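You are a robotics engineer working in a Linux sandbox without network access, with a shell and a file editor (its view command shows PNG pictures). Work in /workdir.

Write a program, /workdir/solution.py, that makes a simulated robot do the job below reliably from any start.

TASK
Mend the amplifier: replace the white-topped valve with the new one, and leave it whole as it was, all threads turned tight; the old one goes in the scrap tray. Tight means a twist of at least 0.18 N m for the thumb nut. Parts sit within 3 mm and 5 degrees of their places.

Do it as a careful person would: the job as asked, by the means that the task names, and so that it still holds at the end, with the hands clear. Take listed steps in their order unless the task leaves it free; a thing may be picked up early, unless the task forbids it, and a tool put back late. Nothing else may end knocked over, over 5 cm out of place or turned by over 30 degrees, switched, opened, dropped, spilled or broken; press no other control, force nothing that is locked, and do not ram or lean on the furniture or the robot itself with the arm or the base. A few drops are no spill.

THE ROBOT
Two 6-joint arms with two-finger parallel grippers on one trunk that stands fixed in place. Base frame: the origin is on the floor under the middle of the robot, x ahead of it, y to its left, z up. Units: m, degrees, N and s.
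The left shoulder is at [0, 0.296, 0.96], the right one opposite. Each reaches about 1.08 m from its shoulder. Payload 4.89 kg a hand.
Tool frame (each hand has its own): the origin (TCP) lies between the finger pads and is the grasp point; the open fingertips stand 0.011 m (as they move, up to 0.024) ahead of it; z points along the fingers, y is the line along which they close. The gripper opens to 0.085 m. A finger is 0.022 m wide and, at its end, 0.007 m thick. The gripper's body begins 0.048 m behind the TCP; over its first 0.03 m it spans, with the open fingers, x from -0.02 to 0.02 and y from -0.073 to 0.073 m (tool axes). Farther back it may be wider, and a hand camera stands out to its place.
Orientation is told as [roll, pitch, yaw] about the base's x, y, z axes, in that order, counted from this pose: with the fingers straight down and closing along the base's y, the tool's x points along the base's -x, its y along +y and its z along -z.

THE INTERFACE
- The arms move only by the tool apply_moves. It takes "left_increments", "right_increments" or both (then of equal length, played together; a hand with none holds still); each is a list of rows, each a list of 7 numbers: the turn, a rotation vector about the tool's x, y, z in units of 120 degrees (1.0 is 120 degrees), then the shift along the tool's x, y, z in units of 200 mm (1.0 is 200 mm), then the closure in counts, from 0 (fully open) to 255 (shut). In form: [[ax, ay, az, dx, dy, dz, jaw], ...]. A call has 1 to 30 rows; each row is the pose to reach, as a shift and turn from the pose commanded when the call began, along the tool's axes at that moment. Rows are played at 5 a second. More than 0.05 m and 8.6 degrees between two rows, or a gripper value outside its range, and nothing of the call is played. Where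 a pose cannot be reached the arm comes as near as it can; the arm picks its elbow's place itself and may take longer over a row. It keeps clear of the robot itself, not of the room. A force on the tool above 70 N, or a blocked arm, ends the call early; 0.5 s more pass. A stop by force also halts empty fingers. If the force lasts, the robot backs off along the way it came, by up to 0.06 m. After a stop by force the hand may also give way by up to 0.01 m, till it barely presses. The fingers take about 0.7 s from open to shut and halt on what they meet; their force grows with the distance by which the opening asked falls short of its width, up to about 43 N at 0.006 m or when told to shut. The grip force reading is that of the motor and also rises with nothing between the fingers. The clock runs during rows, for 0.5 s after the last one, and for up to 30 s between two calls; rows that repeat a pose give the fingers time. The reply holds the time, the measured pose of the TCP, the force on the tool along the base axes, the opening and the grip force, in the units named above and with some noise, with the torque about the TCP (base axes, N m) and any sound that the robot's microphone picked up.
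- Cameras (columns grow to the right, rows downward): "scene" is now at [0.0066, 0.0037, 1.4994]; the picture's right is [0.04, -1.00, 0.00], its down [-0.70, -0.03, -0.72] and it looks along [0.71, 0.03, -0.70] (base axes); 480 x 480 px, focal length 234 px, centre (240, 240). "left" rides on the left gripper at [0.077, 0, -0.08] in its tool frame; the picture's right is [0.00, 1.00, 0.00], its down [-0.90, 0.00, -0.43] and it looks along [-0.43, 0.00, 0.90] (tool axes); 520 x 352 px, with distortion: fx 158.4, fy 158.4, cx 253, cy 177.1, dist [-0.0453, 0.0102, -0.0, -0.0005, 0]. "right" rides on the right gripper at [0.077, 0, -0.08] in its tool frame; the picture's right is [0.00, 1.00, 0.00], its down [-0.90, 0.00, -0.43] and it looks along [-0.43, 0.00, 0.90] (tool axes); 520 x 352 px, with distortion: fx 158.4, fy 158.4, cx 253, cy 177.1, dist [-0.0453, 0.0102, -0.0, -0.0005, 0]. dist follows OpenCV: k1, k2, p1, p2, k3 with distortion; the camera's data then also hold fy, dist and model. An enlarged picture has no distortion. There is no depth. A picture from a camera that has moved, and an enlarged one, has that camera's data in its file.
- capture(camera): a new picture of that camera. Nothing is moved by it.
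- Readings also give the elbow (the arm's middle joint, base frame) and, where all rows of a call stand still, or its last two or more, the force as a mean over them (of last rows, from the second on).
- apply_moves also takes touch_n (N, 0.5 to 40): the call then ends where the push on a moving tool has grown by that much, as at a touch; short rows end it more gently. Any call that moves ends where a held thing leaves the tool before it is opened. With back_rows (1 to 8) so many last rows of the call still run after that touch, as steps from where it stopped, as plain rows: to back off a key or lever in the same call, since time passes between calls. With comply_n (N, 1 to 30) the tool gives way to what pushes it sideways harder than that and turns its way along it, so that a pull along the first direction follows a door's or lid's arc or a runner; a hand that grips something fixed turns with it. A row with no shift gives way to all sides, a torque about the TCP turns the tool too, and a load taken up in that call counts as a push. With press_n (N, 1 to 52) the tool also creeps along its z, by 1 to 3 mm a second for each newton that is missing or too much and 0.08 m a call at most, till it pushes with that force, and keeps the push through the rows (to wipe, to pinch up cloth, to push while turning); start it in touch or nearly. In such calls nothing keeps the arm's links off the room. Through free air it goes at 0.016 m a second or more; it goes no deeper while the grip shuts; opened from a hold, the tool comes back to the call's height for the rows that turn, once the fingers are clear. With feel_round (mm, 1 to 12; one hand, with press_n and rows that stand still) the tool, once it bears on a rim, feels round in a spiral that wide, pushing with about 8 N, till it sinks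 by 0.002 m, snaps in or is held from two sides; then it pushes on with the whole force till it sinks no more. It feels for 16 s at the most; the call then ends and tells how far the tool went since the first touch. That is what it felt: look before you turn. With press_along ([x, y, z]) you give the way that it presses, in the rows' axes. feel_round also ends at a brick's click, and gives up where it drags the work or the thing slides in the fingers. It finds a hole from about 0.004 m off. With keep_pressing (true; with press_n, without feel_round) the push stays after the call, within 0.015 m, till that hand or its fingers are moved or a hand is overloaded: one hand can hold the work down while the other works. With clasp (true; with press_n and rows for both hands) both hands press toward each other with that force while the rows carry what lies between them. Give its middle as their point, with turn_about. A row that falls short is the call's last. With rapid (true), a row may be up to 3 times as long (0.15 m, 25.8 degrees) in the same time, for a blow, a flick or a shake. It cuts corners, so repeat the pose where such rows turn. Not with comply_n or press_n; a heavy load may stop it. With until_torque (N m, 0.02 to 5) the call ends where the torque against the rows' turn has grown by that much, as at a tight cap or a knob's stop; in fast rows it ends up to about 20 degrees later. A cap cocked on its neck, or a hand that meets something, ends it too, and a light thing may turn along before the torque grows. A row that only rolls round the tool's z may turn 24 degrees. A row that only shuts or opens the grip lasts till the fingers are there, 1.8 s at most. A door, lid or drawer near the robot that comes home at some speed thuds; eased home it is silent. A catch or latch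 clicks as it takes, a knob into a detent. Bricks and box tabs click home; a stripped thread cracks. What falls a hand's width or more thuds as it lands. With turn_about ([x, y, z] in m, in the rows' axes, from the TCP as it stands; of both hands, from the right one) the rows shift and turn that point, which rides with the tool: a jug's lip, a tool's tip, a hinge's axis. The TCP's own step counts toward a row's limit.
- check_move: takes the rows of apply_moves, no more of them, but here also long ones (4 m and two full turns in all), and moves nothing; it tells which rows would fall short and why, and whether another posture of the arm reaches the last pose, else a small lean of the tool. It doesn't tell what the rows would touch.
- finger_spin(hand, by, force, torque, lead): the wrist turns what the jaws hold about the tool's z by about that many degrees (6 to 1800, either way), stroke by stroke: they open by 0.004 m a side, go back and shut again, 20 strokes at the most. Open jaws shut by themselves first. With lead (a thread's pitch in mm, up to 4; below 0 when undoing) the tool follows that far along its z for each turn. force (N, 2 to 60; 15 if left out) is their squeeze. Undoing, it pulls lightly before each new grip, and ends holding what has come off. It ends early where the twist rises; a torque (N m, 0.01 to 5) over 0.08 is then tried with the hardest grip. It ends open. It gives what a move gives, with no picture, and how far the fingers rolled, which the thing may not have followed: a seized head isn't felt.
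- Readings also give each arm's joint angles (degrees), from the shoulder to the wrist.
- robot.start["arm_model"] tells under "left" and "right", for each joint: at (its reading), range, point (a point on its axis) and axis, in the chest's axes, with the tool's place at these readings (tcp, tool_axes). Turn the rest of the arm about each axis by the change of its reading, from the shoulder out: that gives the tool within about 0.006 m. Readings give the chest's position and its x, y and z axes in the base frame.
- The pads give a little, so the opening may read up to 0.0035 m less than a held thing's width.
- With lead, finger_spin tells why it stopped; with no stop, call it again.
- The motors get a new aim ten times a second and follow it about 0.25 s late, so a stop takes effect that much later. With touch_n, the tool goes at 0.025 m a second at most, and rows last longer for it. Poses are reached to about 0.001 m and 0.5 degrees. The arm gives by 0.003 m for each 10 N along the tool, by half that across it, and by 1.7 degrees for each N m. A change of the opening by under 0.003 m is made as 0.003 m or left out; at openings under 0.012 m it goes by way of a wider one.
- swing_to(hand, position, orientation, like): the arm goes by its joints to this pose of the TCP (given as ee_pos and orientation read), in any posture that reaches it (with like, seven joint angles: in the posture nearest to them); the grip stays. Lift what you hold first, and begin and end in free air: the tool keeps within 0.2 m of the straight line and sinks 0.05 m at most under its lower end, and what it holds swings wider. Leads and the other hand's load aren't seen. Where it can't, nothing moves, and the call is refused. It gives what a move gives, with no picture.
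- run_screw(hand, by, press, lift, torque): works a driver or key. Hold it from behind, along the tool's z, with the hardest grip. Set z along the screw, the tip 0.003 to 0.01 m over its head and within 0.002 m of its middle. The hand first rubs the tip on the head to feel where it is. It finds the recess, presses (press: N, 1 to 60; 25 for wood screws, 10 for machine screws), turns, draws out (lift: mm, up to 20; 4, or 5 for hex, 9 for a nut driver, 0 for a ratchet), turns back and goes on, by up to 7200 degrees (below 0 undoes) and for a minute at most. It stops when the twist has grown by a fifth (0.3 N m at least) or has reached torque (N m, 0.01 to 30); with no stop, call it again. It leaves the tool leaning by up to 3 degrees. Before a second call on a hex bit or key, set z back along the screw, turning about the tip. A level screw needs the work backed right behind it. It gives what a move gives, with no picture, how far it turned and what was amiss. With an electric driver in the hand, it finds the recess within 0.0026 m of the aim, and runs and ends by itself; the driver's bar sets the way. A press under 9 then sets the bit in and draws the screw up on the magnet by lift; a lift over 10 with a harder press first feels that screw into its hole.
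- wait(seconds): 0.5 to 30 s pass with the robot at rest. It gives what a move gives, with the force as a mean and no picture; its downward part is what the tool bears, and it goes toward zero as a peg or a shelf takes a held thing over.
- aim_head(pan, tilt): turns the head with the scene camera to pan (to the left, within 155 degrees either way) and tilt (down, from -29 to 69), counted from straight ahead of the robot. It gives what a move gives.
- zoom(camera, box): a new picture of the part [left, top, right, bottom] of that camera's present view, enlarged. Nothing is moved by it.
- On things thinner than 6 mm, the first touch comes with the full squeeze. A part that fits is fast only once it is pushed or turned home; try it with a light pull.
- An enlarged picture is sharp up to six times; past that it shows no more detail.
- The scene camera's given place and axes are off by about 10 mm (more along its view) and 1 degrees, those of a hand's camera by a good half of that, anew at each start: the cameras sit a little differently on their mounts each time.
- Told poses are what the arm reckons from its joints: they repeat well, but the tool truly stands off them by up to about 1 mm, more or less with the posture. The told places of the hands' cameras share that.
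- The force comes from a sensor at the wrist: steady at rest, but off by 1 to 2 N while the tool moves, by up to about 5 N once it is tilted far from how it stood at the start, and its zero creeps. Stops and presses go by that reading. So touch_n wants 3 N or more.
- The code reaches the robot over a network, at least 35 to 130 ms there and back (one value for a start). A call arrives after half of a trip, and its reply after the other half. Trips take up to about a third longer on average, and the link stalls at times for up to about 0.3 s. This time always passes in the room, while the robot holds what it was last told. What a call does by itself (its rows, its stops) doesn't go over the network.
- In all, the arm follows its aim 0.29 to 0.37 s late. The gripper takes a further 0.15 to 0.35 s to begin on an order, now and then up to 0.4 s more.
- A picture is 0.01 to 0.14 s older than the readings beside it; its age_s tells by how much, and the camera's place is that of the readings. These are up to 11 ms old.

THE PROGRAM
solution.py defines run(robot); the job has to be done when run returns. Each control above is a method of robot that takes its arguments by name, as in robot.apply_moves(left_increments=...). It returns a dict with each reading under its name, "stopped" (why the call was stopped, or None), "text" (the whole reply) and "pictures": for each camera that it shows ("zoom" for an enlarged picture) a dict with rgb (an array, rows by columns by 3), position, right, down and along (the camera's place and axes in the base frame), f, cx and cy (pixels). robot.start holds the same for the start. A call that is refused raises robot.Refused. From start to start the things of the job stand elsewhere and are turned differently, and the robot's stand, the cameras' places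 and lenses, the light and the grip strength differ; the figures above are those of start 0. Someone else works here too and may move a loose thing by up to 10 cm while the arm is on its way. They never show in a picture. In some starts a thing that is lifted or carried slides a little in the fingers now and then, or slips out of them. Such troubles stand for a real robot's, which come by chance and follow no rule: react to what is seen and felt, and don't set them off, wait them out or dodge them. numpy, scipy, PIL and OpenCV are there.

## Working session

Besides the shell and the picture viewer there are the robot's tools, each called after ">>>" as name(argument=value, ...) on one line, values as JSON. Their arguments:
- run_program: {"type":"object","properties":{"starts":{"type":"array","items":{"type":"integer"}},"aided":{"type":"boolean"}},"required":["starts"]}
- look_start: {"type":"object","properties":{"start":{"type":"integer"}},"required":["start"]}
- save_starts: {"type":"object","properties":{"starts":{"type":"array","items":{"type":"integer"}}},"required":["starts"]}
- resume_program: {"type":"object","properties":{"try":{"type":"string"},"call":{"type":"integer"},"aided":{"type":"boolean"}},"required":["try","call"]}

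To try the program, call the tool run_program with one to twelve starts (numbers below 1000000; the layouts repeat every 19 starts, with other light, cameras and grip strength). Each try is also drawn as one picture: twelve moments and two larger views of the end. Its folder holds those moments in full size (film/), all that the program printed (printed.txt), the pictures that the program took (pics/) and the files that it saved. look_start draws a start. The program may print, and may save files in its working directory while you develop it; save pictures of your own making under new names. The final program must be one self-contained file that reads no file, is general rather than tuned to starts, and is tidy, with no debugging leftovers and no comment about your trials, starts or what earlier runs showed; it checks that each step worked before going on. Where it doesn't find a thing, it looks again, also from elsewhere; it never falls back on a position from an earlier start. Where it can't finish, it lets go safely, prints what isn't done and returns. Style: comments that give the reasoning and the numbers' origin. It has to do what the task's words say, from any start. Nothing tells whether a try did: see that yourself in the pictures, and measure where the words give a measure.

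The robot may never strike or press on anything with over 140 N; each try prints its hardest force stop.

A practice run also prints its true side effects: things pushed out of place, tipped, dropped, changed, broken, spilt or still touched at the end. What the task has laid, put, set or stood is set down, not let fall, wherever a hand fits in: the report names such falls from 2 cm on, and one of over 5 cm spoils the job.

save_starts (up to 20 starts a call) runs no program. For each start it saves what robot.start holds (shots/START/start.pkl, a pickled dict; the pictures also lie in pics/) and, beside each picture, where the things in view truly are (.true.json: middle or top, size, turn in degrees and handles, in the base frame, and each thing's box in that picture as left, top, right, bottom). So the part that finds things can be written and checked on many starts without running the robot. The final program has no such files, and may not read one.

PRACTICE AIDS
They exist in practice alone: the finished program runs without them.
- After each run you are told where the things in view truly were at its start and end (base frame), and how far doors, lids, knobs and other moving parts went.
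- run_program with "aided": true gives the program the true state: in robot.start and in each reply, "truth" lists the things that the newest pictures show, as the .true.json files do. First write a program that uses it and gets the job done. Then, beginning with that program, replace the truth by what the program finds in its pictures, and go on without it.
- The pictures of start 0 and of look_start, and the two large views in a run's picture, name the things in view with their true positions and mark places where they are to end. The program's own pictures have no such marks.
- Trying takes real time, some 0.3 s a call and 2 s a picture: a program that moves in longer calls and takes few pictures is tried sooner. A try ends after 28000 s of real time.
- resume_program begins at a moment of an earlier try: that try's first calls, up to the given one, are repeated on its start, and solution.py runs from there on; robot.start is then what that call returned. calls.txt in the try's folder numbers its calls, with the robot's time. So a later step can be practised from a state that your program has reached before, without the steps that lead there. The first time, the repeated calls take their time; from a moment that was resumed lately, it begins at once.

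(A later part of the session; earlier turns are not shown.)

```bash
cd /workdir && cat src/c_things.py src/d_vision.py
```

```text
# ---------------------------------------------------------------- the things
# Sizes were measured on calibrated pictures.  Every shape has its origin in the middle of
# its foot, x away from the person who faces it and z up.  Colours are as a lamp lights them.

WOOD, CREAM, GREY, BLACK = (205, 160, 100), (205, 195, 160), (62, 62, 60), (35, 33, 30)
PANEL, RED, BRASS, KNURL = (90, 38, 22), (140, 32, 30), (225, 180, 60), (150, 100, 15)
YELLOW, WHITE = (190, 150, 20), (190, 180, 165)
FACING_FRONT = ((0, 1, 0), (0, 0, 1))       # the plane of a ring on a front wall

CHASSIS_TOP, POST_TOP = 0.055, 0.152        # over the bench
CAGE_WIDTH, CAGE_HEIGHT = 0.056, 0.086
NUT_WIDTH, NUT_HEIGHT = 0.026, 0.014
GLASS_WIDTH, VALVE_HEIGHT, PIN_LENGTH = 0.030, 0.092, 0.014
SOCKET_Y = 0.043                            # the sockets lie this far left and right of the post
HOLDER_TOP, TRAY_FLOOR = 0.022, 0.004


def nut_shape(ground=None):
    shape = Shape(2, grain=4).rod(0, 0, 13, 0, 14).ring((0, 0, 14), 13).ring((0, 0, 14), 3.2)
    shape.paint_round(BRASS, 0, 0, 8, [14]).paint_round(KNURL, 0, 0, 13, [4, 10])
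    return shape.paint_round(ground, 0, 0, 22, [0], 20) if ground else shape


def cage_shape(ground=None):
    shape = Shape(4, grain=8).block(-28, 28, -78, 78, 0, 86, edges=False).outline(-28, 28, -78, 78, 86, 4)
    for y in (-57, -43, -29, 29, 43, 57):   # the slots in the top
        shape.edge((-14, y - 4, 86), (14, y - 4, 86)).edge((-14, y + 4, 86), (14, y + 4, 86))
        shape.ring((14, y, 86), 4, -60, 60).ring((-14, y, 86), 4, 120, 240)
    for side in (-1, 1):
        shape.edge((28 * side, -76, 0), (28 * side, 76, 0)).edge((-26, 78 * side, 0), (26, 78 * side, 0))
        shape.edge((28 * side, -78, 2), (28 * side, -78, 84)).edge((28 * side, 78, 2), (28 * side, 78, 84))
        shape.paint(GREY, [23 * side], np.linspace(-70, 70, 8), [86]).paint(GREY, [0], [18 * side, 70 * side], [86])
        shape.paint(BLACK, [28 * side], np.linspace(-70, 70, 8), [4, 74])
        shape.paint(BLACK, [-15, 15], [78 * side], [15, 45, 75])
        if ground:
            shape.paint(ground, [42 * side], np.linspace(-80, 80, 12), [0]).paint(ground, [-25, 0, 25], [92 * side], [0])
    return shape


def valve_base():
    """Base, key dot and the lower mica disc; heights count from the pins' tips."""
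    shape = Shape(2, grain=4).rod(0, 0, 16, 14.5, 36).ring((0, 0, 14.5), 16).ring((0, 0, 36), 16)
    shape.ring((-16.3, 0, 26), 3, axes=FACING_FRONT).paint(YELLOW, [-16.2], [-1, 1], [25, 27])
    shape.paint_round(BLACK, 0, 0, 16, [18, 33], 16)
    return shape.rod(0, 0, 13, 36, 88, edges=False).ring((0, 0, 41), 13.2)


def valve_shape(cap=BLACK):
    shape = valve_base().rod(0, 0, 15, 74, 82).paint_round(cap, 0, 0, 15, [79], 16)
    for y in (-6, 6):                       # the two fat pins are in front, under the dot
        shape.rod(-5.5, y, 2, 3, 14).ring((-5.5, y, 2), 1.9, 200, 340, FACING_FRONT)
    return shape.paint_round(BLACK, 0, 0, 13, [50, 60])


def holder_shape():
    shape = Shape(4, grain=4).block(-30, 30, -30, 30, 0, 22)
    return shape.paint_round(WOOD, 0, 0, 25, [22], 20).paint_round(WOOD, 0, 0, 50, [0], 12)


def tray_shape():
    shape = Shape(5, grain=10).outline(-67.5, 67.5, -50, 50, 30, 6).outline(-66, 66, -49, 49, 1, 8)
    shape.block(-66, 66, -49, 49, 0, 4, edges=False).paint(RED, np.linspace(-50, 50, 6), [-33, -11, 11, 33], [4])
    for side in (-1, 1):
        shape.block(*sorted((64.5 * side, 67.5 * side)), -50, 50, 0, 30, edges=False)
        shape.block(-67.5, 67.5, *sorted((47 * side, 50 * side)), 0, 30, edges=False)
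        shape.paint(RED, np.linspace(-55, 55, 6), [47 * side, 50 * side], [18]).paint(RED, [64.5 * side], [-30, 0, 30], [18])
        shape.paint(WOOD, np.linspace(-60, 60, 7), [66 * side], [0]).paint(WOOD, [84 * side], [-40, -13, 13, 40], [0])
    return shape


def chassis_shape():
    """The amplifier without valves, cage and nut; its origin lies under the post."""
    shape = Shape(5, grain=10).block(-40, 95, -124, 124, 8, 55, edges=False)
    shape.outline(-39.6, 94.4, -123.8, 123.8, 53.5, 6)
    shape.edge((-40.3, -116, 50.5), (-40.3, 116, 50.5)).edge((-40.3, -116, 12), (-40.3, 116, 12))
    shape.block(62.5, 84, 40, 110, 55, 104.5).block(62.5, 84, -110, -59, 55, 94.5)      # transformers
    shape.rod(73.5, -5, 13, 55, 99.5).ring((73.5, -5, 99.5), 13)                        # capacitor
    shape.rod(0, 0, 4, 55, 140).rod(0, 0, 3, 140, 152, edges=False)                     # post
    for y in (-20, 35):
        shape.block(-54, -40, y - 10, y + 10, 18, 38, edges=False)                      # knobs
    sockets = Shape(2.5)
    for y in (-43, 43):
        sockets.ring((0, y, 55.2), 18.5).ring((-21.2, y, 55), 2.4)
        for side in (-1, 1):
            sockets.ring((-5.5, y + 6 * side, 55.2), 2.7).ring((6, y + 5.6 * side, 55.2), 2.2)
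    shape.paint(CREAM, [-25, 0, 25, 48], [-112, -95, 95, 112], [55]).paint(CREAM, [-34], np.linspace(-70, 70, 6), [55])
    shape.paint(PANEL, [-40], [-110, -60, -45, 5, 60, 75, 110], [20, 33]).paint(GREY, [73], [55, 75, 95], [104.5])
    shape.paint(WOOD, [-75], np.linspace(-110, 110, 8), [0]).paint(WOOD, [-30, 10, 50], [-145, 145], [0])
    return shape.add(sockets)


def amplifier_shape(valves=(-1, 1), cage=False, nut=False):
    shape = chassis_shape()
    for side in valves:
        shape.add(valve_base(), (0, side * SOCKET_Y / MM, (CHASSIS_TOP - PIN_LENGTH) / MM))
    if cage:
        shape.add(cage_shape(), (0, 0, CHASSIS_TOP / MM))
    if nut:
        shape.add(nut_shape(), (0, 0, (CHASSIS_TOP + CAGE_HEIGHT) / MM))
    return shape


def spare_shape():
    """The new valve as it stands in its holder."""
    return holder_shape().add(valve_shape(), (0, 0, (HOLDER_TOP - PIN_LENGTH) / MM))


# ---------------------------------------------------------------- vision

Fit = namedtuple("Fit", "pose quality")
Match = namedtuple("Match", "score pose")


def tones(rgb):
    """Brightness and two colour contrasts, as logarithms: another light or colour
    cast then only adds a constant.  Shade upsets the first, so it weighs less."""
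    r, g, b = np.moveaxis(np.log(np.asarray(rgb, np.float32) + 20), -1, 0)
    return np.stack([(r + g + b) / 3, 2.5 * (r - g), 2.5 * (g - b)], -1)


def sample(image, pixels, outside=cv2.BORDER_REPLICATE):
    return cv2.remap(image, np.ascontiguousarray(pixels, np.float32), None, cv2.INTER_LINEAR, borderMode=outside)


class View:
    """An undistorted picture, its camera, and what stands in front of that camera."""

    def __init__(self, picture, mount, screens=()):
        self.rgb = np.asarray(picture["rgb"], np.float32)
        self.f, self.centre = picture["f"], np.array([picture["cx"], picture["cy"]]) - 0.5
        axes = np.array([picture["right"], picture["down"], picture["along"]]).T
        self.told = Frame(Rotation.from_matrix(axes).as_matrix(), picture["position"])
        self.mount = mount                  # the camera's own error: shift and turn, shared by its views
        self.screens = list(screens)        # (shape, pose) of things that may be in the way
        self.size = np.array(self.rgb.shape[1::-1])
        self.smooth = cv2.GaussianBlur(self.rgb, (0, 0), 1.0)
        self.maps = {}

    @property
    def camera(self):
        return self.told @ Frame(turn(self.mount[3:]), self.mount[:3])

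    def pixels(self, local):
        return self.centre + self.f * local[..., :2] / np.maximum(local[..., 2:], 1e-3)

    def project(self, points):
        return self.pixels(self.camera.inverse(points))

    def within(self, pixels):
        return ((pixels > 3) & (pixels < self.size - 4)).all(-1)

    def unscreened(self, points):
        eye, clear = self.camera.p, np.ones(len(points), bool)
        for shape, pose in self.screens:
            clear &= ~shape.hides(pose.inverse(eye), pose.inverse(points))
        return clear

    def shows(self, points):
        return self.within(self.project(points)) & self.unscreened(points)

    def colours(self, points):
        return sample(self.smooth, self.project(points)[None])[0]

    def facing_edges(self, shape, pose, most=None):
        """The edge points that the shape does not itself hide, with their normals in the picture."""
        eye = pose.inverse(self.camera.p)
        points, tangents = shape.edges(eye)
        if most:
            points, tangents = (rows[::1 + len(rows) // most] for rows in (points, tangents))
        keep = ~shape.hides(eye, points)
        points, tangents = pose(points[keep]), tangents[keep] @ pose.R.T
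        along = self.project(points + 1e-4 * tangents) - self.project(points)
        along /= np.linalg.norm(along, axis=1, keepdims=True) + 1e-12
        return points, along[:, ::-1] * [1, -1]

    def features(self, blur):
        """Blurred tones, and the edges' direction as (cos, sin) of the doubled angle,
        near 1 in size for any clear edge."""
        blur = float(np.clip(np.round(2 * blur) / 2, 1, 8))
        if blur not in self.maps:
            tone = tones(cv2.GaussianBlur(self.rgb, (0, 0), blur))
            gy, gx = (2.5 * blur * g for g in np.gradient(tone, axis=(0, 1)))
            xx, yy, xy = (gx * gx).sum(-1), (gy * gy).sum(-1), (gx * gy).sum(-1)
            self.maps[blur] = tone, np.stack([xx - yy, 2 * xy], -1) / (xx + yy + 0.25 ** 2)[..., None]
        return self.maps[blur]

    def edge_offsets(self, points, normals, reach):
        """For each model point: how many pixels along its normal the picture has an edge,
        and how sure that is (0 to 1).  All edges near by vote, the nearer and clearer more."""
        steps = np.arange(-np.ceil(2.5 * reach) - 2, np.ceil(2.5 * reach) + 3)
        grid = self.project(points)[:, None] + steps[:, None] * normals[:, None]
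        sideways = (normals[:, ::-1] * [1.5, -1.5])[:, None]
        profile = sum(sample(self.smooth, grid + k * sideways) for k in (-1, 0, 1)) / 3
        slope = np.linalg.norm(profile[:, 2:] - profile[:, :-2], axis=-1) / 2
        before, here, after = slope[:, :-2], slope[:, 1:-1], slope[:, 2:]
        offsets = steps[2:-2] + np.clip((before - after) / (2 * (before - 2 * here + after) - 1e-6), -1, 1)
        contrast = here / (profile[:, 2:-2].mean(-1) + 30)
        clear = np.clip((contrast - 0.02) / 0.08, 0, 1) * ((here >= before) & (here > after))
        votes = clear * np.exp(-0.5 * (offsets / reach) ** 2)
        total = votes.sum(1)
        return (votes * offsets).sum(1) / (total + 1e-9), total / (total + 0.15)


def search(view, shape, poses, radius, step):
    """Slide the shape over a level square round each pose.  A place scores up to 1, half for
    edges that run the right way and half for colours that differ as the model's do."""
    ticks = np.arange(-round(radius / step), round(radius / step) + 1) * step
    shifts = np.stack(np.meshgrid(ticks, ticks, [0.0]), -1).reshape(-1, 3)
    camera, spots, matches = view.camera, shape.spots, []
    slid = (shifts @ camera.R).astype(np.float32).T[:, :, None]

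    def read(image, points, outside):
        x, y, z = camera.inverse(points).astype(np.float32).T[:, None] + slid
        scale = np.float32(view.f) / np.maximum(z, 1e-3)
        return cv2.remap(image, x * scale + float(view.centre[0]), y * scale + float(view.centre[1]),
                         cv2.INTER_LINEAR, borderMode=outside)

    for pose in poses:
        tone, direction = view.features(0.6 * step * view.f / np.linalg.norm(pose.p - camera.p))
        points, normals = view.facing_edges(shape, pose, most=300 if radius > 0.02 else None)
        facing = spots[~shape.hides(pose.inverse(camera.p), spots[:, :3])]
        if radius <= 0.02:                  # in a narrow search it is known what stays out of sight
            keep = view.shows(points)
            points, normals, facing = points[keep], normals[keep], facing[view.shows(pose(facing[:, :3]))]
        if len(points) < 15 or len(facing) < 5:
            continue
        doubled = np.c_[normals[:, 0] ** 2 - normals[:, 1] ** 2, 2 * normals.prod(1)].astype(np.float32)
        edges = read(direction, points, cv2.BORDER_CONSTANT).reshape(len(shifts), -1) @ doubled.ravel() / len(points)
        seen, model = read(tone, pose(facing[:, :3]), cv2.BORDER_REPLICATE), tones(facing[:, 3:])
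        sums, model = np.ones(len(facing), np.float32) @ seen, (model - model.mean(0)).ravel()
        seen = seen.reshape(len(shifts), -1)
        spread = np.einsum("gn,gn->g", seen, seen) - (sums ** 2).sum(1) / len(facing)
        score = (edges + 2 * seen @ model / (spread + model @ model + 0.01)) / 2
        matches.append(Match(float(score.max()), pose.moved(shifts[score.argmax()])))
    return sorted(matches, key=lambda match: -match.score)


def judge(view, shape, pose):
    """The score of one pose."""
    return max([0.0] + [match.score for match in search(view, shape, [pose], 0, 0.001)])


def locate(view, shape, guess, radius, swing):
    """The best pose within radius (m) and swing (degrees about the upright) of a guess:
    a coarse search, a fine one round its best three places, and then the edge fit."""
    def swung(pose, limit, step):
        n = int(np.ceil(limit / step))
        return [pose.moved(rotation=UP * np.radians(k * limit / max(n, 1))) for k in range(-n, n + 1)]

    step = shape.grain
    angle = np.degrees(1.5 * step / shape.radius)
    tiles = int(np.ceil(radius / 0.11))     # what a thing shows of itself changes little over 0.1 m
    ticks = (np.arange(tiles) - (tiles - 1) / 2) * 2 * radius / tiles
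    centres = [guess.moved((x, y, 0)) for x in ticks for y in ticks if np.hypot(x, y) <= radius]
    coarse = search(view, shape, [p for c in centres for p in swung(c, swing, angle)], radius / tiles, step)
    leads = []
    for match in coarse:
        if len(leads) < 3 and all(span(match.pose.p, lead.p) > 3 * step for lead in leads):
            leads.append(match.pose)
    results = [Match(0.0, guess)]
    for lead in leads:
        for match in search(view, shape, swung(lead, min(swing, angle), angle / 3), step, step / 4)[:1]:
            pose = fit([view], shape, match.pose, ((0.01, 0.01, 0.001), (0, 0, min(swing, 10)))).pose
            results.append(Match(judge(view, shape, pose), pose))
    return max(results, key=lambda match: match.score)


def fit(views, shape, pose, freedom, starts=None, calibrate=False, reach=0.002):
    """Lay the shape's edges on those of the pictures (Gauss-Newton with a narrowing window).

    freedom: how far the pose may be off, along (m) and about (degrees) the base axes.
    With calibrate the camera's place on its mount is found as well; each view then begins at
    its own pose in starts, and may stray by what the arm's reckoning does (0.4 mm, 0.15 deg).
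    The quality is the share of the visible edge points that found a picture edge."""
    def weights(shift, angle):
        return 1 / np.maximum(np.r_[np.broadcast_to(shift, 3), np.radians(np.broadcast_to(angle, 3))], 1e-7) ** 2

    prior = np.r_[weights(*freedom), weights(0.005, 0.6) if calibrate else weights(0, 0),
                  np.tile(weights(0.0004, 0.15) if calibrate else weights(0, 0), len(views))]
    state, first, mount = np.zeros(len(prior)), pose, views[0].mount
    for k, window in enumerate(np.geomspace(reach, 0.0004, 10)):
        normal, right, found = np.diag(prior), -prior * state, []
        for i, view in enumerate(views):
            own = slice(12 + 6 * i, 18 + 6 * i)
            shown = pose.moved(state[own][:3], state[own][3:])
            measured_at = starts[i] if starts and k == 0 else shown
            points, normals = view.facing_edges(shape, measured_at)
            keep = view.shows(points)
            if keep.sum() < 8:
                continue
            points, normals, camera = points[keep], normals[keep], view.camera
            scale = view.f / np.linalg.norm(points.mean(0) - camera.p)
            offsets, sure = view.edge_offsets(points, normals, np.clip(window * scale, 1.2, 12))
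            target = view.project(points) + offsets[:, None] * normals
            points = shown(measured_at.inverse(points))
            local = camera.inverse(points)
            misfit = ((target - view.pixels(local)) * normals).sum(1)
            by_local = np.c_[normals, -(normals * local[:, :2]).sum(1) / local[:, 2]] * view.f / local[:, 2:]
            by_shift = by_local @ camera.R.T
            jacobian = np.zeros((len(points), len(prior)))
            jacobian[:, :6] = jacobian[:, own] = np.c_[by_shift, np.cross(points - pose.p, by_shift)]
            jacobian[:, 6:12] = -np.c_[by_local, np.cross(local, by_local)]
            weighted = jacobian.T * sure * min(1, 60 / len(points))    # neighbours share their errors
            normal, right = normal + weighted @ jacobian, right + weighted @ misfit
            found.append(sure.mean())
        if not found:
            return Fit(first, 0.0)
        change = np.linalg.solve(normal, right)
        state += change
        pose = first.moved(state[:3], state[3:6])
        if calibrate:
            mount += change[6:12]
    return Fit(pose, float(np.mean(found)))
```

```bash
cd /workdir && cat src/e_arms.py
```

```text
# ---------------------------------------------------------------- the robot

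class Trouble(Exception):
    """A step cannot be finished."""


class Slipped(Exception):
    """The thing that was held has left the fingers."""


def tool_axes(orientation):
    return Rotation.from_euler("xyz", orientation, degrees=True).as_matrix() @ TOOL_DOWN


def orientation_of(tool):
    return Rotation.from_matrix(tool.R @ TOOL_DOWN).as_euler("xyz", degrees=True)


def hand_at(point, yaw, lean=0, ahead=0):
    """The tool pose that has the point so far ahead of the TCP.  With a lean the
    fingers point down and towards the heading yaw."""
    axes = tool_axes([0, -lean, yaw])
    return Frame(axes, point - ahead * axes[:, 2])


def drawn_back(tool, distance):
    return tool.moved(-distance * tool.R[:, 2])


def at_height(tool, z):
    return tool.moved(UP * (z - tool.p[2]))


class Rig:
    """The robot's controls with its latest readings, and the head camera."""

    def __init__(self, robot):
        self.robot, self.readings = robot, robot.start
        self.head_picture, self.head_mount = robot.start["pictures"]["scene"], np.zeros(6)
        self.left, self.right = Arm(self, "left"), Arm(self, "right")

    def call(self, name, **arguments):
        try:
            reply = getattr(self.robot, name)(**arguments)
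        except self.robot.Refused as refusal:
            raise Trouble(f"{name} was refused: {refusal}") from refusal
        if "left_ee_pos" in reply:
            self.readings = reply
        return reply

    def zoom(self, camera, whole, point, radius):
        """An enlarged picture of a ball round the point; whole tells the camera's present view."""
        local = np.array([whole["right"], whole["down"], whole["along"]]) @ (point - whole["position"])
        size, depth = np.array(whole["rgb"].shape[1::-1]), max(local[2], 0.03)
        centre = np.array([whole["cx"], whole["cy"]]) + whole["f"] * local[:2] / depth
        half = size / 2 * np.clip(2 * whole["f"] * radius / depth / size[1], 1 / 6, 1)    # sharp up to 6 times
        centre = np.clip(centre, half, size - half)
        box = [int(round(x)) for x in (*(centre - half), *(centre + half))]
        return self.call("zoom", camera=camera, box=box)["pictures"]["zoom"]

    def look(self, point, radius):
        return View(self.zoom("scene", self.head_picture, point, radius), self.head_mount)

    def face(self, point):
        way = point - self.head_picture["position"]
        tilt = np.degrees(np.arctan2(-way[2], np.hypot(*way[:2])))
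        self.call("aim_head", pan=float(bearing(way)), tilt=float(np.clip(tilt, 0, 65)))
        self.head_picture = self.call("capture", camera="scene")["pictures"]["scene"]


class Arm:
    """One arm with its gripper and camera.  Moves are checked on the arm's own model
    first, because a pose out of reach is not refused but silently missed."""

    MOVING = [0, 1, 3, 4, 5, 6]             # the third of the seven joint readings is a dummy

    def __init__(self, rig, side):
        self.rig, self.side = rig, side
        start, model = rig.readings, rig.readings["arm_model"][side]
        chest = Frame(np.array(start["chest axes"]).T, start["chest position"])
        self.first_joints, self.first_tool = np.radians(model["at"])[self.MOVING], self.tool
        self.limits = np.radians(np.array(model["range"])[self.MOVING] + [5, -5])
        self.limits[2, 0] = np.radians(25)  # a straighter elbow hardly moves the tool any more
        self.pivots = chest(np.array(model["point"])[self.MOVING])
        self.axes = np.array(model["axis"])[self.MOVING] @ chest.R.T
        self.axes /= np.linalg.norm(self.axes, axis=1, keepdims=True)
        self.picture, self.mount, self.calibrated = start["pictures"][side], np.zeros(6), False
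        self.jaw, self.load = 0.0, None     # load: the width of what is held

    def reading(self, name):
        return np.array(self.rig.readings[f"{self.side}_{name}"], float)

    @property
    def tool(self):
        return Frame(tool_axes(self.reading("orientation")), self.reading("ee_pos"))

    @property
    def joints(self):
        return np.radians(self.reading("joint angles"))[self.MOVING]

    @property
    def gap(self):
        return float(self.reading("finger_gap"))

    def look(self, point, radius, screens=()):
        moved = self.tool @ self.first_tool.inverse
        whole = dict(self.picture, position=moved(self.picture["position"]),
                     **{axis: moved.R @ self.picture[axis] for axis in ("right", "down", "along")})
        screens = [(gripper_shape(self.gap), self.tool), *screens]
        return View(self.rig.zoom(self.side, whole, point, radius), self.mount, screens)

    def solve(self, tool, joints):
        """Joint angles for a tool pose, near the given ones; None where there are none."""
        for _ in range(25):
            R, t, pivots, axes = np.eye(3), np.zeros(3), [], []
            for pivot, axis, angle in zip(self.pivots, self.axes, joints - self.first_joints):
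                pivots.append(R @ pivot + t)
                axes.append(R @ axis)
                step = turn(axis * angle)
                R, t = R @ step, t + R @ (pivot - step @ pivot)
            p = R @ self.first_tool.p + t
            error = np.r_[tool.p - p, 0.3 * turn_of(tool.R @ (R @ self.first_tool.R).T)]
            if np.abs(error).max() < 5e-4:
                return joints
            jacobian = np.c_[np.cross(axes, p - np.array(pivots)), 0.3 * np.array(axes)].T
            change = np.linalg.solve(jacobian.T @ jacobian + 1e-4 * np.eye(6), jacobian.T @ error)
            joints = np.clip(joints + change / max(1, np.abs(change).max() / 0.4), *self.limits.T)
        return None

    def plan(self, targets, step=0.04, angle=8):
        """Tool poses, a row apart, in straight lines through the targets; None if out of reach.
        The yaw goes the long way round where the short one would overwind the wrist."""
        poses, joints = [self.tool], self.joints
        for target in targets:
            a = np.r_[poses[-1].p, orientation_of(poses[-1])]
            way = np.r_[target.p, orientation_of(target)] - a
            for way[5] in (wrap(way[5]), wrap(way[5]) - np.copysign(360, wrap(way[5]))):
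                n = int(max(1, np.ceil(np.linalg.norm(way[:3]) / step), np.ceil(np.abs(way[3:]).sum() / angle)))
                leg = [Frame(tool_axes(c[3:]), c[:3]) for c in a + way * np.arange(1, n + 1)[:, None] / n]
                reached = joints
                for pose in leg:
                    reached = None if reached is None else self.solve(pose, reached)
                if reached is not None:
                    break
            else:
                return None
            poses, joints = poses + leg, reached
        return poses[1:]

    def reaches(self, *targets):
        return self.plan(targets, 0.15, 25) is not None

    def play(self, rows, **options):
        """Rows of (turn in degrees, shift in m) in tool axes.  True if the call was stopped."""
        rows = [[*(np.array(row[:3]) / 120).tolist(), *(np.array(row[3:]) / 0.2).tolist(), self.jaw] for row in rows]
        reply = self.rig.call("apply_moves", **{self.side + "_increments": rows}, **options)
        if self.load and not self.holds(self.load):
            self.load = None
            raise Slipped
        return bool(reply["stopped"])

    def go(self, *targets, step=0.04, **options):
        """Move through the targets.  True if a touch (touch_n) ended the move."""
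        poses = self.plan(targets, step)
        if poses is None:
            raise Trouble(f"the {self.side} arm does not reach {np.round(targets[-1].p, 2)}")
        while poses:
            back, rows = self.tool.inverse, []
            while poses and len(rows) < 30 and (not rows or np.linalg.norm(rows[-1][:3]) < 160):
                pose = back @ poses.pop(0)
                rows.append([*np.degrees(turn_of(pose.R)), *pose.p])
            if self.play(rows, **options):
                if "touch_n" in options:
                    return True
                raise Trouble(f"the {self.side} arm was stopped: {self.rig.readings['stopped']}")
        if np.linalg.norm(self.tool.p - targets[-1].p) > 0.008:
            raise Trouble(f"the {self.side} arm fell short of {np.round(targets[-1].p, 2)}")
        return False

    def settle(self, target):
        """Poses are met to about 1 mm; a second small move takes out most of that."""
        for _ in range(2):
            miss = self.tool.inverse @ target
            if np.linalg.norm(miss.p) > 0.0004 or np.degrees(np.linalg.norm(turn_of(miss.R))) > 0.4:
                self.go(target, step=0.01)

    def lift(self, height, step=0.01, **options):
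        return self.go(self.tool.moved(UP * height), step=step, **options)

    def feel_down(self, depth):
        """Lower until something bears the hand or its load.  False if nothing did."""
        return self.lift(-depth, step=0.002, touch_n=3.5)

    def press_down(self, force, rows=10, **options):
        self.play([[0] * 6] * rows, press_n=force, press_along=(self.tool.R.T @ -UP).tolist(), **options)

    def open(self, gap):
        self.load = None
        if abs(gap - self.gap) > 0.002 or self.reading("gripper_force") > 5:
            self.jaw = float(np.clip((0.0853 - gap) / 0.000336, 0, 255))    # 0.336 mm a count
            self.play([[0] * 6])

    def close_on(self, width):
        """Ask for 9 mm less than the width, which gives the full grip force.  True if it is held."""
        self.open(width - 0.009)
        self.load = width if self.holds(width) else None
        return bool(self.load)

    def holds(self, width):
        return -0.0045 < self.gap - width < 0.003    # the pads give by up to 3.5 mm

    def roll(self, angle, advance=0, **options):
        """Turn about the tool's z (positive does a thread up) while advancing along it."""
        n = int(np.ceil(abs(angle) / 23.5 + 1e-6))
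        return self.play([[0, 0, angle * k / n, 0, 0, advance * k / n] for k in range(1, n + 1)], **options)

    def wind(self, wrist):
        """Roll until the last joint stands at this angle, counted like roll."""
        sense = np.sign(self.axes[5] @ self.first_tool.R[:, 2])
        self.roll(wrist - sense * np.degrees(self.joints[5]))
```

```bash
cd /workdir && cat src/f_job.py
```

```text
# ---------------------------------------------------------------- the job

Place = namedtuple("Place", "shape pose")

BENCH_GUESS = 0.85          # a workbench's usual height; the true one is felt on the cage's top
TRAVEL = 0.21               # TCP over the bench: the fingertips pass 30 mm over the nut
REST = {"left": (0.40, 0.38, 1.22), "right": (0.40, -0.50, 1.22)}    # out of each other's way
SURE = 0.4                  # match score: true poses reach 0.5 to 0.9, chance ones about 0.3

NUT_GRIP = fingertip(NUT_WIDTH) + 0.002     # TCP over the nut's foot: 2 mm under the fingertips
CAGE_GRIP = CAGE_HEIGHT - 0.008             # the pads then cover the whole band under the cage's top
CAGE_CARRY = POST_TOP + 0.015 + CAGE_GRIP   # its rim passes 15 mm over the post
VALVE_GRIP = 0.064          # the pinch over the pins' tips: on the straight part of the glass
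VALVE_LEAN = 35             # the camera then sees the valve's pins and key dot
VALVE_SKEW = 15             # the hand is turned this far away from the post
PINCH = 0.010               # the pads' middle lies this far ahead of the TCP

STROKE, PITCH = 310, 0.001  # the wrist rolls 175 degrees each way; the post is threaded M6 x 1
TIGHT = 0.30                # N m: well over the 0.18 asked, given 0.03 of noise in the reading


def hull(gap):
    """Points on the outside of the fingers, knuckles, body and camera, in the tool frame."""
    tip, half = fingertip(gap), gap / 2
    levels = [(0.011, half, tip), (0.011, half + 0.008, tip), (0.011, half + 0.016, tip - 0.02),
              (0.018, half + 0.022, tip - 0.045), (0.02, half + 0.032, -0.05), (0.03, 0.03, -0.08), (0.03, 0.03, -0.14)]
    points = [(i * x, j * y, z) for x, y, z in levels for i in (-1, 0, 1) for j in (-1, 1)]
    return np.array(points + [(x, y, z) for x in (0.06, 0.10) for y in (-0.025, 0.025) for z in (-0.065, -0.11)])


class Job:
    def __init__(self, robot):
        self.rig, self.bench = Rig(robot), BENCH_GUESS
        self.places = {}                    # everything that stands about, by name
        self.valves, self.caged = [-1, 1], True
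        self.top_hand, self.valve_hand = self.rig.right, self.rig.left

    def steps(self):
        return [("find the amplifier, the new valve and the tray", self.survey),
                ("take off the thumb nut", self.take_off_nut),
                ("take off the cage", self.take_off_cage),
                ("put the white-topped valve in the tray", self.scrap_old_valve),
                ("fit the new valve", self.fit_new_valve),
                ("put the cage back", self.put_cage_back),
                ("put the nut back and tighten it", self.put_nut_back)]

    # ---- where things are

    def on_amplifier(self, x=0.0, y=0.0, z=0.0):
        return self.places["amplifier"].pose @ Frame(np.eye(3), (x, y, z))

    def update_amplifier(self, nut=False):
        self.places["amplifier"] = Place(amplifier_shape(self.valves, self.caged, nut), self.on_amplifier())

    def others(self, name):
        return [place for other, place in self.places.items() if other != name]

    def see(self, arm, name, radius=0.008, swing=3, screens=()):
        """Look for a thing where it was last seen, and note where it is.  False if it is not there."""
        shape, pose = self.places[name]
        view = arm.look(pose(shape.middle), 0.85 * shape.radius + radius + 0.015, [*self.others(name), *screens])
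        match = locate(view, shape, pose, radius, swing)
        if match.score > SURE:
            self.places[name] = Place(shape, match.pose)
        return match.score > SURE

    def overlook(self, arm, point, yaw):
        """Hold the camera 0.3 m over a point, by the first of several ways that the arm can."""
        for back, lean in ((0.03, 0), (0.10, 15), (0.17, 30)):
            for way in (yaw, bearing(point - arm.pivots[0])):
                tool = hand_at(np.r_[point[:2], self.bench + 0.25] - back * heading(way), way, lean)
                if arm.reaches(tool):
                    return self.travel(arm, tool)
        raise Trouble(f"the {arm.side} camera cannot be brought over {np.round(point, 2)}")

    def find_again(self, arm, name):
        """For a thing that is not where it was: look round that place, then over the whole bench."""
        shape, pose = self.places[name]
        self.overlook(arm, pose.p, pose.yaw)
        if self.see(arm, name, 0.13, 40):
            return
        self.rest(arm)
        self.rig.face(pose.p)
        match = locate(self.rig.look(pose.p, 0.45), shape, pose, 0.4, 180)
        self.places[name] = Place(shape, match.pose)
        self.overlook(arm, match.pose.p, pose.yaw)
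        if not self.see(arm, name, 0.04, 180):
            raise Trouble(f"the {name} is not to be seen")

    def watch(self, arm, name, **options):
        """True if the thing still is where it was; otherwise it is found again."""
        if self.see(arm, name, **options):
            return True
        self.find_again(arm, name)
        return False

    def in_hand(self, arm, shape, expected, view):
        """Where the held thing sits in the fingers, as a pose in the tool frame.
        It may have slid down by up to 15 mm or swung about the pads."""
        tool = arm.tool
        pivot = tool @ Frame(np.eye(3), (0, 0, PINCH))
        guesses = [(pivot @ Frame(turn((0, np.radians(swing), 0)), (0, 0, -PINCH)) @ expected).moved(-UP * slide)
                   for swing in (0, -6, 6) for slide in np.arange(-0.002, 0.016, 0.002)]
        matches = search(view, shape, guesses, 0.004, 0.001)
        if not matches:
            return None
        pose = fit([view], shape, matches[0].pose, (0.004, 2)).pose
        return tool.inverse @ pose if judge(view, shape, pose) > SURE else None

    # ---- moving about

    def travel(self, arm, *targets, height=TRAVEL, step=0.04):
        """Straight up, across, and down to the first target."""
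        over = self.bench + height
        way = [at_height(tool, over) for tool in (arm.tool, targets[0]) if tool.p[2] < over - 0.005]
        arm.go(*way, *targets, step=step)

    def rest(self, arm):
        self.travel(arm, hand_at(np.array(REST[arm.side]), 0))

    def room_for(self, tool, gap, name):
        """How far the hand would stay from everything but the named thing."""
        points = tool(hull(gap))
        return min(shape.distance(pose.inverse(points)) for shape, pose in self.others(name))

    def best_grasp(self, arm, name, grasps, gap, hover):
        """The first grasp that is in reach and leaves 8 mm of room, or else the roomiest."""
        for k in sorted(range(len(grasps)), key=lambda k: -min(self.room_for(grasps[k], gap, name), 0.008)):
            above = drawn_back(grasps[k], hover)
            if arm.reaches(at_height(above, self.bench + TRAVEL), above, grasps[k]):
                return k
        raise Trouble(f"the {arm.side} hand does not reach the {name}")

    def pick(self, arm, name, grasps_of, width, gap, hover=0.06):
        """Take hold of a thing.  It is looked at from above and again from between the open
        fingers, since it may have been moved meanwhile.  Returns its pose in the tool frame."""
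        for _ in range(6):
            k = self.best_grasp(arm, name, grasps_of(self.places[name].pose), gap, hover)

            def grasp():
                return grasps_of(self.places[name].pose)[k]

            aim = grasp()
            arm.open(gap)
            self.approach(arm, drawn_back(aim, hover))
            if not self.watch(arm, name, radius=0.015, swing=6) or span(aim.p, grasp().p) > 0.008:
                continue
            aim = grasp()
            arm.go(drawn_back(aim, hover - 0.01))
            if not arm.go(aim, step=0.005, touch_n=5) and self.see(arm, name) and span(aim.p, grasp().p) < 0.004:
                arm.settle(grasp())
                if arm.close_on(width):
                    return arm.tool.inverse @ self.places[name].pose
                arm.open(gap)
            arm.go(drawn_back(arm.tool, hover), step=0.015)
        raise Trouble(f"the {name} could not be gripped")

    def approach(self, arm, tool):
        if span(arm.tool.p, tool.p) < 0.03 and np.linalg.norm(turn_of(arm.tool.R.T @ tool.R)) < 0.3:
            arm.go(tool, step=0.02)
        else:
            self.travel(arm, tool)

    def set_down(self, arm, held, pose, gap):
        """Lower the held thing onto its place until that bears it, let go, and draw back."""
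        arm.go(pose.moved(0.02 * UP) @ held.inverse, step=0.02)
        if not arm.feel_down(0.03):
            raise Trouble("nothing bears what is being set down")
        pose = arm.tool @ held
        arm.open(gap)
        arm.lift(0.06, step=0.015)
        return Frame.standing(np.r_[pose.p[:2], self.bench], pose.yaw)

    # ---- looking the job over

    def survey(self):
        """The head camera gives rough places; a hand camera then measures the amplifier."""
        amplifier = amplifier_shape(cage=True, nut=True)
        for way in (self.rig.readings["head pan, tilt"][0], 0, 50, -50):
            guess = Frame.standing(0.65 * heading(way) + self.bench * UP, way)
            if self.places:
                self.rig.face(guess.p)
            rough = locate(self.rig.look(guess.p, 0.7), amplifier, guess, 0.5, 90).pose
            match = locate(self.rig.look(rough(amplifier.middle), 0.2), amplifier, rough, 0.03, 10)
            self.places["amplifier"] = Place(amplifier, match.pose)
            for arm in (self.rig.left, self.rig.right):
                self.rest(arm)
            if match.score > SURE:
                break
        else:
            raise Trouble("the amplifier is not to be seen")

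        post = self.on_amplifier(z=CAGE_CARRY + 0.01)
        if not self.top_hand.reaches(hand_at(post.p, post.yaw)):
            self.top_hand = self.rig.left
        self.calibrate(self.top_hand, [(0, 0, 0.27, 0), (-70, 0, 0.25, 0), (90, 0, 0.24, 0), (0, 0.12, 0.22, 35)])
        fit([self.rig.look(post.p, 0.25)], amplifier, self.on_amplifier(), (0, 0), [match.pose], calibrate=True)
        for name, shape, swing in (("tray", tray_shape(), 90), ("new valve", spare_shape(), 44)):
            self.places[name] = self.spot(name, shape, swing)
        self.choose_spots()

    def spot(self, name, shape, swing):
        """Find a thing near the amplifier with the head camera: in one wide picture
        first, then with the head turned to either side."""
        amplifier = self.on_amplifier()
        for side, radius in ((0, 0.55), (0.3, 0.3), (-0.3, 0.3)):
            guess = self.on_amplifier(y=side)
            if side:
                self.rig.face(guess.p)
            rough = locate(self.rig.look(guess.p, radius), shape, guess, radius, swing).pose
            view = self.rig.look(rough(shape.middle), shape.radius + 0.05)
            match = locate(view, shape, Frame.standing(rough.p, amplifier.yaw), 0.015, swing)
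            if match.score > SURE:
                return Place(shape, match.pose)
        raise Trouble(f"the {name} is not to be seen")

    def calibrate(self, arm, stations):
        """Find how the camera really sits on the hand, from several views of the amplifier.
        A station is: yaw from the amplifier's, distance back from the post, height, lean."""
        shape, views, starts = self.places["amplifier"].shape, [], []
        for yaw, back, height, lean in stations:
            pose = self.on_amplifier()
            tool = hand_at(pose.p + height * UP - back * heading(pose.yaw + yaw), pose.yaw + yaw, lean)
            if not arm.reaches(tool):
                continue
            self.travel(arm, tool)
            view = arm.look(pose((0.015, 0, 0.08)), 0.12)
            match = locate(view, shape, pose, 0.018 if views else 0.05, 4 if views else 12)
            if match.score > SURE:
                views, starts = views + [view], starts + [match.pose]
                self.places["amplifier"] = Place(shape, match.pose)
        if len(views) < 2:
            raise Trouble(f"the {arm.side} camera does not see the amplifier")
        pose = Frame.standing(np.r_[starts[0].p[:2], self.bench], starts[0].yaw)
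        pose = fit(views, shape, pose, ((0.02, 0.02, 0.002), (0, 0, 10)), starts, calibrate=True).pose
        self.places["amplifier"], arm.calibrated = Place(shape, pose), True
        self.bench = pose.p[2]

    def choose_spots(self):
        """Choose where the cage and the nut will wait: on bare wood, well away from its edges,
        near the amplifier, within reach, and not where the valves will be carried."""
        arm, amplifier, cell = self.top_hand, self.on_amplifier(), 0.005
        self.overlook(arm, amplifier.p, amplifier.yaw)
        view = arm.look(amplifier.p, 1.0, self.places.values())
        ticks = np.arange(-100, 101) * cell
        local = np.stack(np.meshgrid(ticks, ticks, [0.0], indexing="ij"), -1)[:, :, 0]
        points = amplifier(local.reshape(-1, 3))
        tone = tones(sample(view.smooth, view.project(points).reshape(201, 201, 2)))
        shown = view.shows(points).reshape(201, 201)
        beside = shown & (np.abs(local[..., 0]) < 0.08) & (np.abs(local[..., 1]) < 0.22)
        unlike = np.abs(tone - np.median(tone[beside], axis=0)) / (0.9, 0.35, 0.45)    # shade and grain stay under 1
        bare = cv2.medianBlur((shown & (unlike.max(-1) < 1)).astype(np.uint8), 3)
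        margin = cv2.distanceTransform(bare, cv2.DIST_L2, 5) * cell
        for x, y, _ in (amplifier.inverse(self.places[name].pose.p) for name in ("tray", "new valve")):
            for t in np.linspace(0.3, 1, 8):
                margin = np.minimum(margin, np.hypot(local[..., 0] - t * x, local[..., 1] - t * y) - 0.07)

        def best(room, yaws, height, hand_yaw):
            """room(yaw) maps the distance to the nearest obstacle; more than 7 cm is of no use."""
            options = [(np.hypot(*local[i, j, :2]) + abs(yaw) / 2000 - 3 * min(free[i, j], 0.07), i, j, yaw)
                       for yaw in yaws for free in [room(yaw)] for i, j in 3 * np.argwhere(free[::3, ::3] > 0.02)]
            for _, i, j, yaw in sorted(options)[:400]:
                pose = amplifier @ Frame.standing(local[i, j], yaw)
                if arm.reaches(hand_at(pose.p + height * UP, pose.yaw + hand_yaw)):
                    return pose
            raise Trouble("there is no free place on the bench")

        def room_for_cage(yaw):
            shifts = [np.round(along * heading(yaw + 90)[:2] / cell).astype(int) for along in (-0.06, 0, 0.06)]
            return np.min([np.roll(margin, shift, (0, 1)) for shift in shifts], 0) - CAGE_WIDTH / 2

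        self.cage_spot = best(room_for_cage, range(-45, 46, 15), CAGE_CARRY + 0.01, 90)
        from_cage = np.abs(self.cage_spot.inverse(points)[:, :2]) - (CAGE_WIDTH / 2, 0.078)
        from_cage = np.linalg.norm(np.maximum(from_cage, 0), axis=1).reshape(201, 201)
        self.nut_spot = best(lambda yaw: np.minimum(margin, from_cage) - NUT_WIDTH / 2, [0], TRAVEL, 0)

    # ---- the thumb nut

    def nut_grasps(self, pose):
        yaw = self.on_amplifier().yaw
        return [hand_at(pose.p + NUT_GRIP * UP, yaw + d) for d in (0, 30, -30, 60, -60, 90, -90, 135, -135)]

    def stand_round_nut(self, arm, post):
        """Stand the open fingers round the nut on the post, at a height felt on the cage's top."""
        arm.open(0.042)
        tool = hand_at(post.p + (fingertip(0.042) + 0.008) * UP, post.yaw)
        arm.go(tool, step=0.005, touch_n=5)
        arm.settle(tool)
        if not arm.feel_down(0.016):
            raise Trouble("the cage's top is not where it was seen")
        top = arm.tool.p[2] - fingertip(arm.gap)
        if abs(top - post.p[2]) > 0.004:
            raise Trouble("the fingers do not get round the nut")
        arm.go(at_height(tool, top + NUT_GRIP))
        return top

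    def stroke_start(self, arm, centre, wrist):
        """Wind the open hand back, and bring it onto the post's axis again."""
        arm.open(NUT_WIDTH + 0.011)
        arm.wind(wrist)
        arm.settle(hand_at(centre, orientation_of(arm.tool)[2]))

    def is_threaded(self, arm):
        """Pull lightly: a nut on its thread holds the hand, a free one comes along."""
        before = arm.tool
        held = arm.lift(0.010, step=0.002, touch_n=4)
        return held and arm.tool.p[2] - before.p[2] < 0.005

    def take_off_nut(self):
        arm = self.top_hand
        arm.open(0.042)
        for _ in range(4):
            post = self.on_amplifier(z=CHASSIS_TOP + CAGE_HEIGHT)
            self.travel(arm, hand_at(post.p + 0.06 * UP, post.yaw))
            view = arm.look(post.p, 0.05)
            match = locate(view, nut_shape(GREY), post, 0.008, 0)
            if match.score > SURE:
                break
            self.find_again(arm, "amplifier")
        else:
            raise Trouble("the nut is not to be seen on the cage")
        top = self.stand_round_nut(arm, match.pose)
        self.bench = top - CHASSIS_TOP - CAGE_HEIGHT
        centre = np.r_[match.pose.p[:2], top + NUT_GRIP]
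        self.post = self.on_amplifier().inverse(match.pose.p)

        try:
            for _ in range(14):             # about 7 turns, 9 strokes, bring it off
                self.stroke_start(arm, centre, STROKE / 2)
                if not arm.close_on(NUT_WIDTH):
                    raise Trouble("the nut is not between the fingers")
                arm.roll(-STROKE, -PITCH * STROKE / 360)
                if not self.is_threaded(arm):
                    break
            else:
                raise Trouble("the nut does not come off")
            self.update_amplifier()
            self.carry_nut_away(arm, top)
        except Slipped:
            self.update_amplifier()
            self.find_fallen_nut(arm)

    def carry_nut_away(self, arm, top):
        yaw = orientation_of(arm.tool)[2]
        over = hand_at(self.nut_spot.p + TRAVEL * UP, yaw)
        arm.go(at_height(arm.tool, top + 0.05), step=0.01)
        arm.go(at_height(over, top + 0.05), step=0.02)
        self.places["nut"] = Place(nut_shape(WOOD), self.nut_spot)
        grasps = self.nut_grasps(self.nut_spot)
        grasp = grasps[self.best_grasp(arm, "nut", grasps, 0.042, 0.06)]
        arm.go(at_height(grasp, top + 0.05))
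        pose = self.set_down(arm, grasp.inverse @ self.nut_spot, self.nut_spot, 0.042)
        self.places["nut"] = Place(nut_shape(WOOD), pose)

    def find_fallen_nut(self, arm):
        raise Trouble("nut fell")

    def put_nut_back(self):
        arm = self.top_hand
        for _ in range(5):
            try:
                if self.start_nut(arm):
                    break
            except Slipped:
                self.find_fallen_nut(arm)
        else:
            raise Trouble("the nut does not take the thread")
        self.run_nut_down(arm)

    def start_nut(self, arm):
        """Bring the nut to the post and give it a first turn.  True if the thread took."""
        held = self.pick(arm, "nut", self.nut_grasps, NUT_WIDTH, 0.046)
        del self.places["nut"]
        post = self.on_amplifier(*self.post[:2], POST_TOP)
        over = hand_at(post.p + (NUT_GRIP + 0.02) * UP, post.yaw)
        self.travel(arm, over, height=over.p[2] - self.bench, step=0.02)
        self.see(arm, "amplifier", screens=[(nut_shape(), arm.tool @ held)])
        post = self.on_amplifier(*self.post[:2], POST_TOP)
        for _ in range(3):
            arm.wind(-STROKE / 2)
            seen = self.in_hand(arm, nut_shape(), held, arm.look(arm.tool(held.p), 0.03))
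            offset = (seen or held).p
            tool = hand_at(post.p, orientation_of(arm.tool)[2])
            tool = tool.moved(0.004 * UP - tool.R @ offset)
            arm.go(tool, step=0.005)
            arm.settle(tool)
            arm.feel_down(0.014)
            arm.roll(STROKE, press_n=4, until_torque=0.2, turn_about=[*offset[:2].tolist(), 0])
            if self.is_threaded(arm):
                return True
            arm.lift(0.01)
        raise Trouble("the nut does not take the thread")

    def run_nut_down(self, arm):
        post = self.on_amplifier(*self.post[:2], CHASSIS_TOP + CAGE_HEIGHT)
        centre = np.r_[post.p[:2], self.bench + CHASSIS_TOP + CAGE_HEIGHT + NUT_GRIP + 0.0005]
        for _ in range(14):
            self.stroke_start(arm, centre, -STROKE / 2)
            if not arm.close_on(NUT_WIDTH):
                raise Trouble("the nut is not between the fingers")
            if arm.roll(STROKE, PITCH * STROKE / 360, until_torque=0.2):
                self.stroke_start(arm, centre, -60)
                reply = self.rig.call("finger_spin", hand=arm.side, by=240, torque=TIGHT, lead=PITCH / MM)
                arm.jaw = (0.0853 - arm.gap) / 0.000336
                if reply["stopped"]:
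                    break
        arm.open(0.046)
        arm.lift(0.05)
        self.update_amplifier(nut=True)
        self.see(arm, "amplifier")
        self.rest(arm)

    # ---- the cage

    def cage_grasps(self, pose):
        return [hand_at(pose.p + CAGE_GRIP * UP, pose.yaw + d) for d in (90, -90)]

    def take_off_cage(self):
        arm = self.top_hand
        self.caged = False
        self.update_amplifier()
        self.places["cage"] = Place(cage_shape(), self.on_amplifier(z=CHASSIS_TOP))
        held = self.pick(arm, "cage", self.cage_grasps, CAGE_WIDTH, 0.08, hover=0.07)
        try:
            arm.go(at_height(arm.tool, self.bench + CAGE_CARRY), step=0.012)
            arm.go(at_height(self.cage_spot @ held.inverse, self.bench + CAGE_CARRY), step=0.02)
            self.places["cage"] = Place(cage_shape(WOOD), self.set_down(arm, held, self.cage_spot, 0.08))
        except Slipped:
            self.find_fallen_cage(arm)
        self.rest(arm)

    def find_fallen_cage(self, arm):
        raise Trouble("cage fell")

    def put_cage_back(self):
        arm = self.top_hand
        for _ in range(5):
            try:
                if self.seat_cage(arm):
                    return
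            except Slipped:
                self.find_fallen_cage(arm)
        raise Trouble("the cage does not go onto its pins")

    def seat_cage(self, arm):
        held = self.pick(arm, "cage", self.cage_grasps, CAGE_WIDTH, 0.08, hover=0.07)
        del self.places["cage"]
        shape = cage_shape()
        self.travel(arm, self.on_amplifier(z=POST_TOP + 0.015) @ held.inverse, height=CAGE_CARRY, step=0.02)
        for height in (POST_TOP + 0.012, CHASSIS_TOP + 0.018):
            held = self.in_hand(arm, shape, held, arm.look(arm.tool.p, 0.06)) or held
            self.see(arm, "amplifier", screens=[(shape, arm.tool @ held)])
            tool = self.on_amplifier(z=height) @ held.inverse
            arm.go(tool, step=0.005, touch_n=5)
        arm.settle(tool)
        arm.feel_down(0.025)
        arm.press_down(8)
        arm.lift(0.002)
        arm.open(0.08)
        arm.lift(0.07, step=0.015)
        self.caged = True
        self.update_amplifier()
        return self.see(arm, "amplifier")

    # ---- the valves

    def valve_grasps(self, pose, foot=0.0):
        return [hand_at(pose((0, 0, foot + VALVE_GRIP)), pose.yaw - self.side * VALVE_SKEW, VALVE_LEAN, PINCH)]

    def seat(self, lift=0.0):
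        """The pose of a valve that is home in the old one's socket."""
        return self.on_amplifier(0, self.side * SOCKET_Y, CHASSIS_TOP - PIN_LENGTH + lift)

    def scrap_old_valve(self):
        arm = self.valve_hand
        stations = [(-15, 0.10, 0.22, 20), (-60, 0.10, 0.22, 35), (20, 0.10, 0.22, 35), (-15, 0.09, 0.17, 35)]
        if not arm.calibrated:
            self.calibrate(arm, stations)
        else:
            self.overlook(arm, self.on_amplifier().p, self.on_amplifier().yaw)
            self.watch(arm, "amplifier")
        view = arm.look(self.on_amplifier(z=0.1).p, 0.08)
        caps = {side: view.colours(self.on_amplifier(0, side * SOCKET_Y, 0.122)(valve_cap_points())) for side in (-1, 1)}
        self.side = max(caps, key=lambda side: np.median(caps[side]))
        self.valves.remove(self.side)
        self.update_amplifier()
        self.places["old valve"] = Place(valve_shape(WHITE), self.seat())
        self.see(arm, "amplifier")
        held = self.pick(arm, "old valve", self.valve_grasps, GLASS_WIDTH, 0.044)
        del self.places["old valve"]
        arm.lift(0.034, step=0.003)
        self.lay_in_tray(arm, held)

    def lay_in_tray(self, arm, held):
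        """Turn the valve level and lay it down lengthwise, so that it does not fall over."""
        def laying(skew):
            tray = self.places["tray"].pose
            point = tray.p + (VALVE_GRIP - VALVE_HEIGHT / 2) * heading(tray.yaw + skew) + (TRAY_FLOOR + 0.016) * UP
            return hand_at(point, tray.yaw + skew, VALVE_LEAN - 87, PINCH)

        for _ in range(4):
            for skew in (180, 0, 170, 190, 10, -10, 160, 200, 20, -20):
                over = at_height(laying(skew), self.bench + 0.17)
                between = hand_at(np.r_[(arm.tool.p + over.p)[:2] / 2, self.bench + 0.22], orientation_of(arm.tool)[2])
                way = [at_height(arm.tool, self.bench + 0.2), between, over]
                if arm.reaches(*way, laying(skew)):
                    break
            else:
                raise Trouble("the tray is out of reach")
            arm.go(*way, step=0.025)
            load = [(valve_shape(), arm.tool @ held)]
            if not self.see(arm, "tray", 0.02, 6, load) and not self.see(arm, "tray", 0.13, 30, load):
                continue
            arm.go(laying(skew).moved(0.04 * UP), step=0.02)
            if self.see(arm, "tray", screens=[(valve_shape(), arm.tool @ held)]):
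                break
        else:
            raise Trouble("the tray is not to be seen")
        arm.feel_down(0.05)
        arm.open(0.044)
        arm.lift(0.1, step=0.02)
        self.see(arm, "tray")

    def fit_new_valve(self):
        arm, shape, foot = self.valve_hand, valve_shape(), HOLDER_TOP - PIN_LENGTH
        held = self.pick(arm, "new valve", lambda pose: self.valve_grasps(pose, foot), GLASS_WIDTH, 0.05)
        held = held @ Frame(np.eye(3), foot * UP)
        self.places["holder"] = Place(holder_shape(), self.places.pop("new valve").pose)
        arm.lift(0.025, step=0.005)
        way = [self.on_amplifier(-0.01, 0.17 * self.side, CHASSIS_TOP + 0.022), self.seat(PIN_LENGTH + 0.022)]
        arm.go(at_height(arm.tool, (way[0] @ held.inverse).p[2]), *(pose @ held.inverse for pose in way), step=0.02)
        for attempt in range(4):
            for lift in (PIN_LENGTH + 0.008, PIN_LENGTH + 0.003):
                held = self.in_hand(arm, shape, held, arm.look((arm.tool @ held)((0, 0, 0.02)), 0.04)) or held
                self.see(arm, "amplifier", screens=[(shape, arm.tool @ held)])
                tool = self.seat(lift) @ held.inverse
                arm.go(tool, step=0.005)
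                arm.settle(tool)
            arm.feel_down(0.02)
            arm.press_down(24, rows=14)
            held = self.in_hand(arm, shape, held, arm.look(self.seat(0.02).p, 0.04)) or held
            if (arm.tool @ held).p[2] - self.seat().p[2] < 0.002:
                break
            arm.go(self.seat(PIN_LENGTH + 0.012) @ held.inverse, step=0.003)
        else:
            raise Trouble("the new valve does not go into the socket")
        arm.lift(0.003)
        arm.open(0.044)
        arm.go(drawn_back(arm.tool, 0.07), step=0.015)
        self.valves.append(self.side)
        self.update_amplifier()
        self.see(arm, "amplifier")
        self.rest(arm)


def valve_cap_points():
    return np.array([(x, y, 0) for x in (-0.007, 0, 0.007) for y in (-0.007, 0, 0.007)])


def run(robot):
    job = Job(robot)
    steps = job.steps()
    for k, (_, step) in enumerate(steps):
        try:
            step()
        except (Trouble, Slipped) as trouble:
            print(f"Stopped, because {trouble}. Not done: {'; '.join(name for name, _ in steps[k:])}.")
            return
    print("The amplifier is mended.")
```

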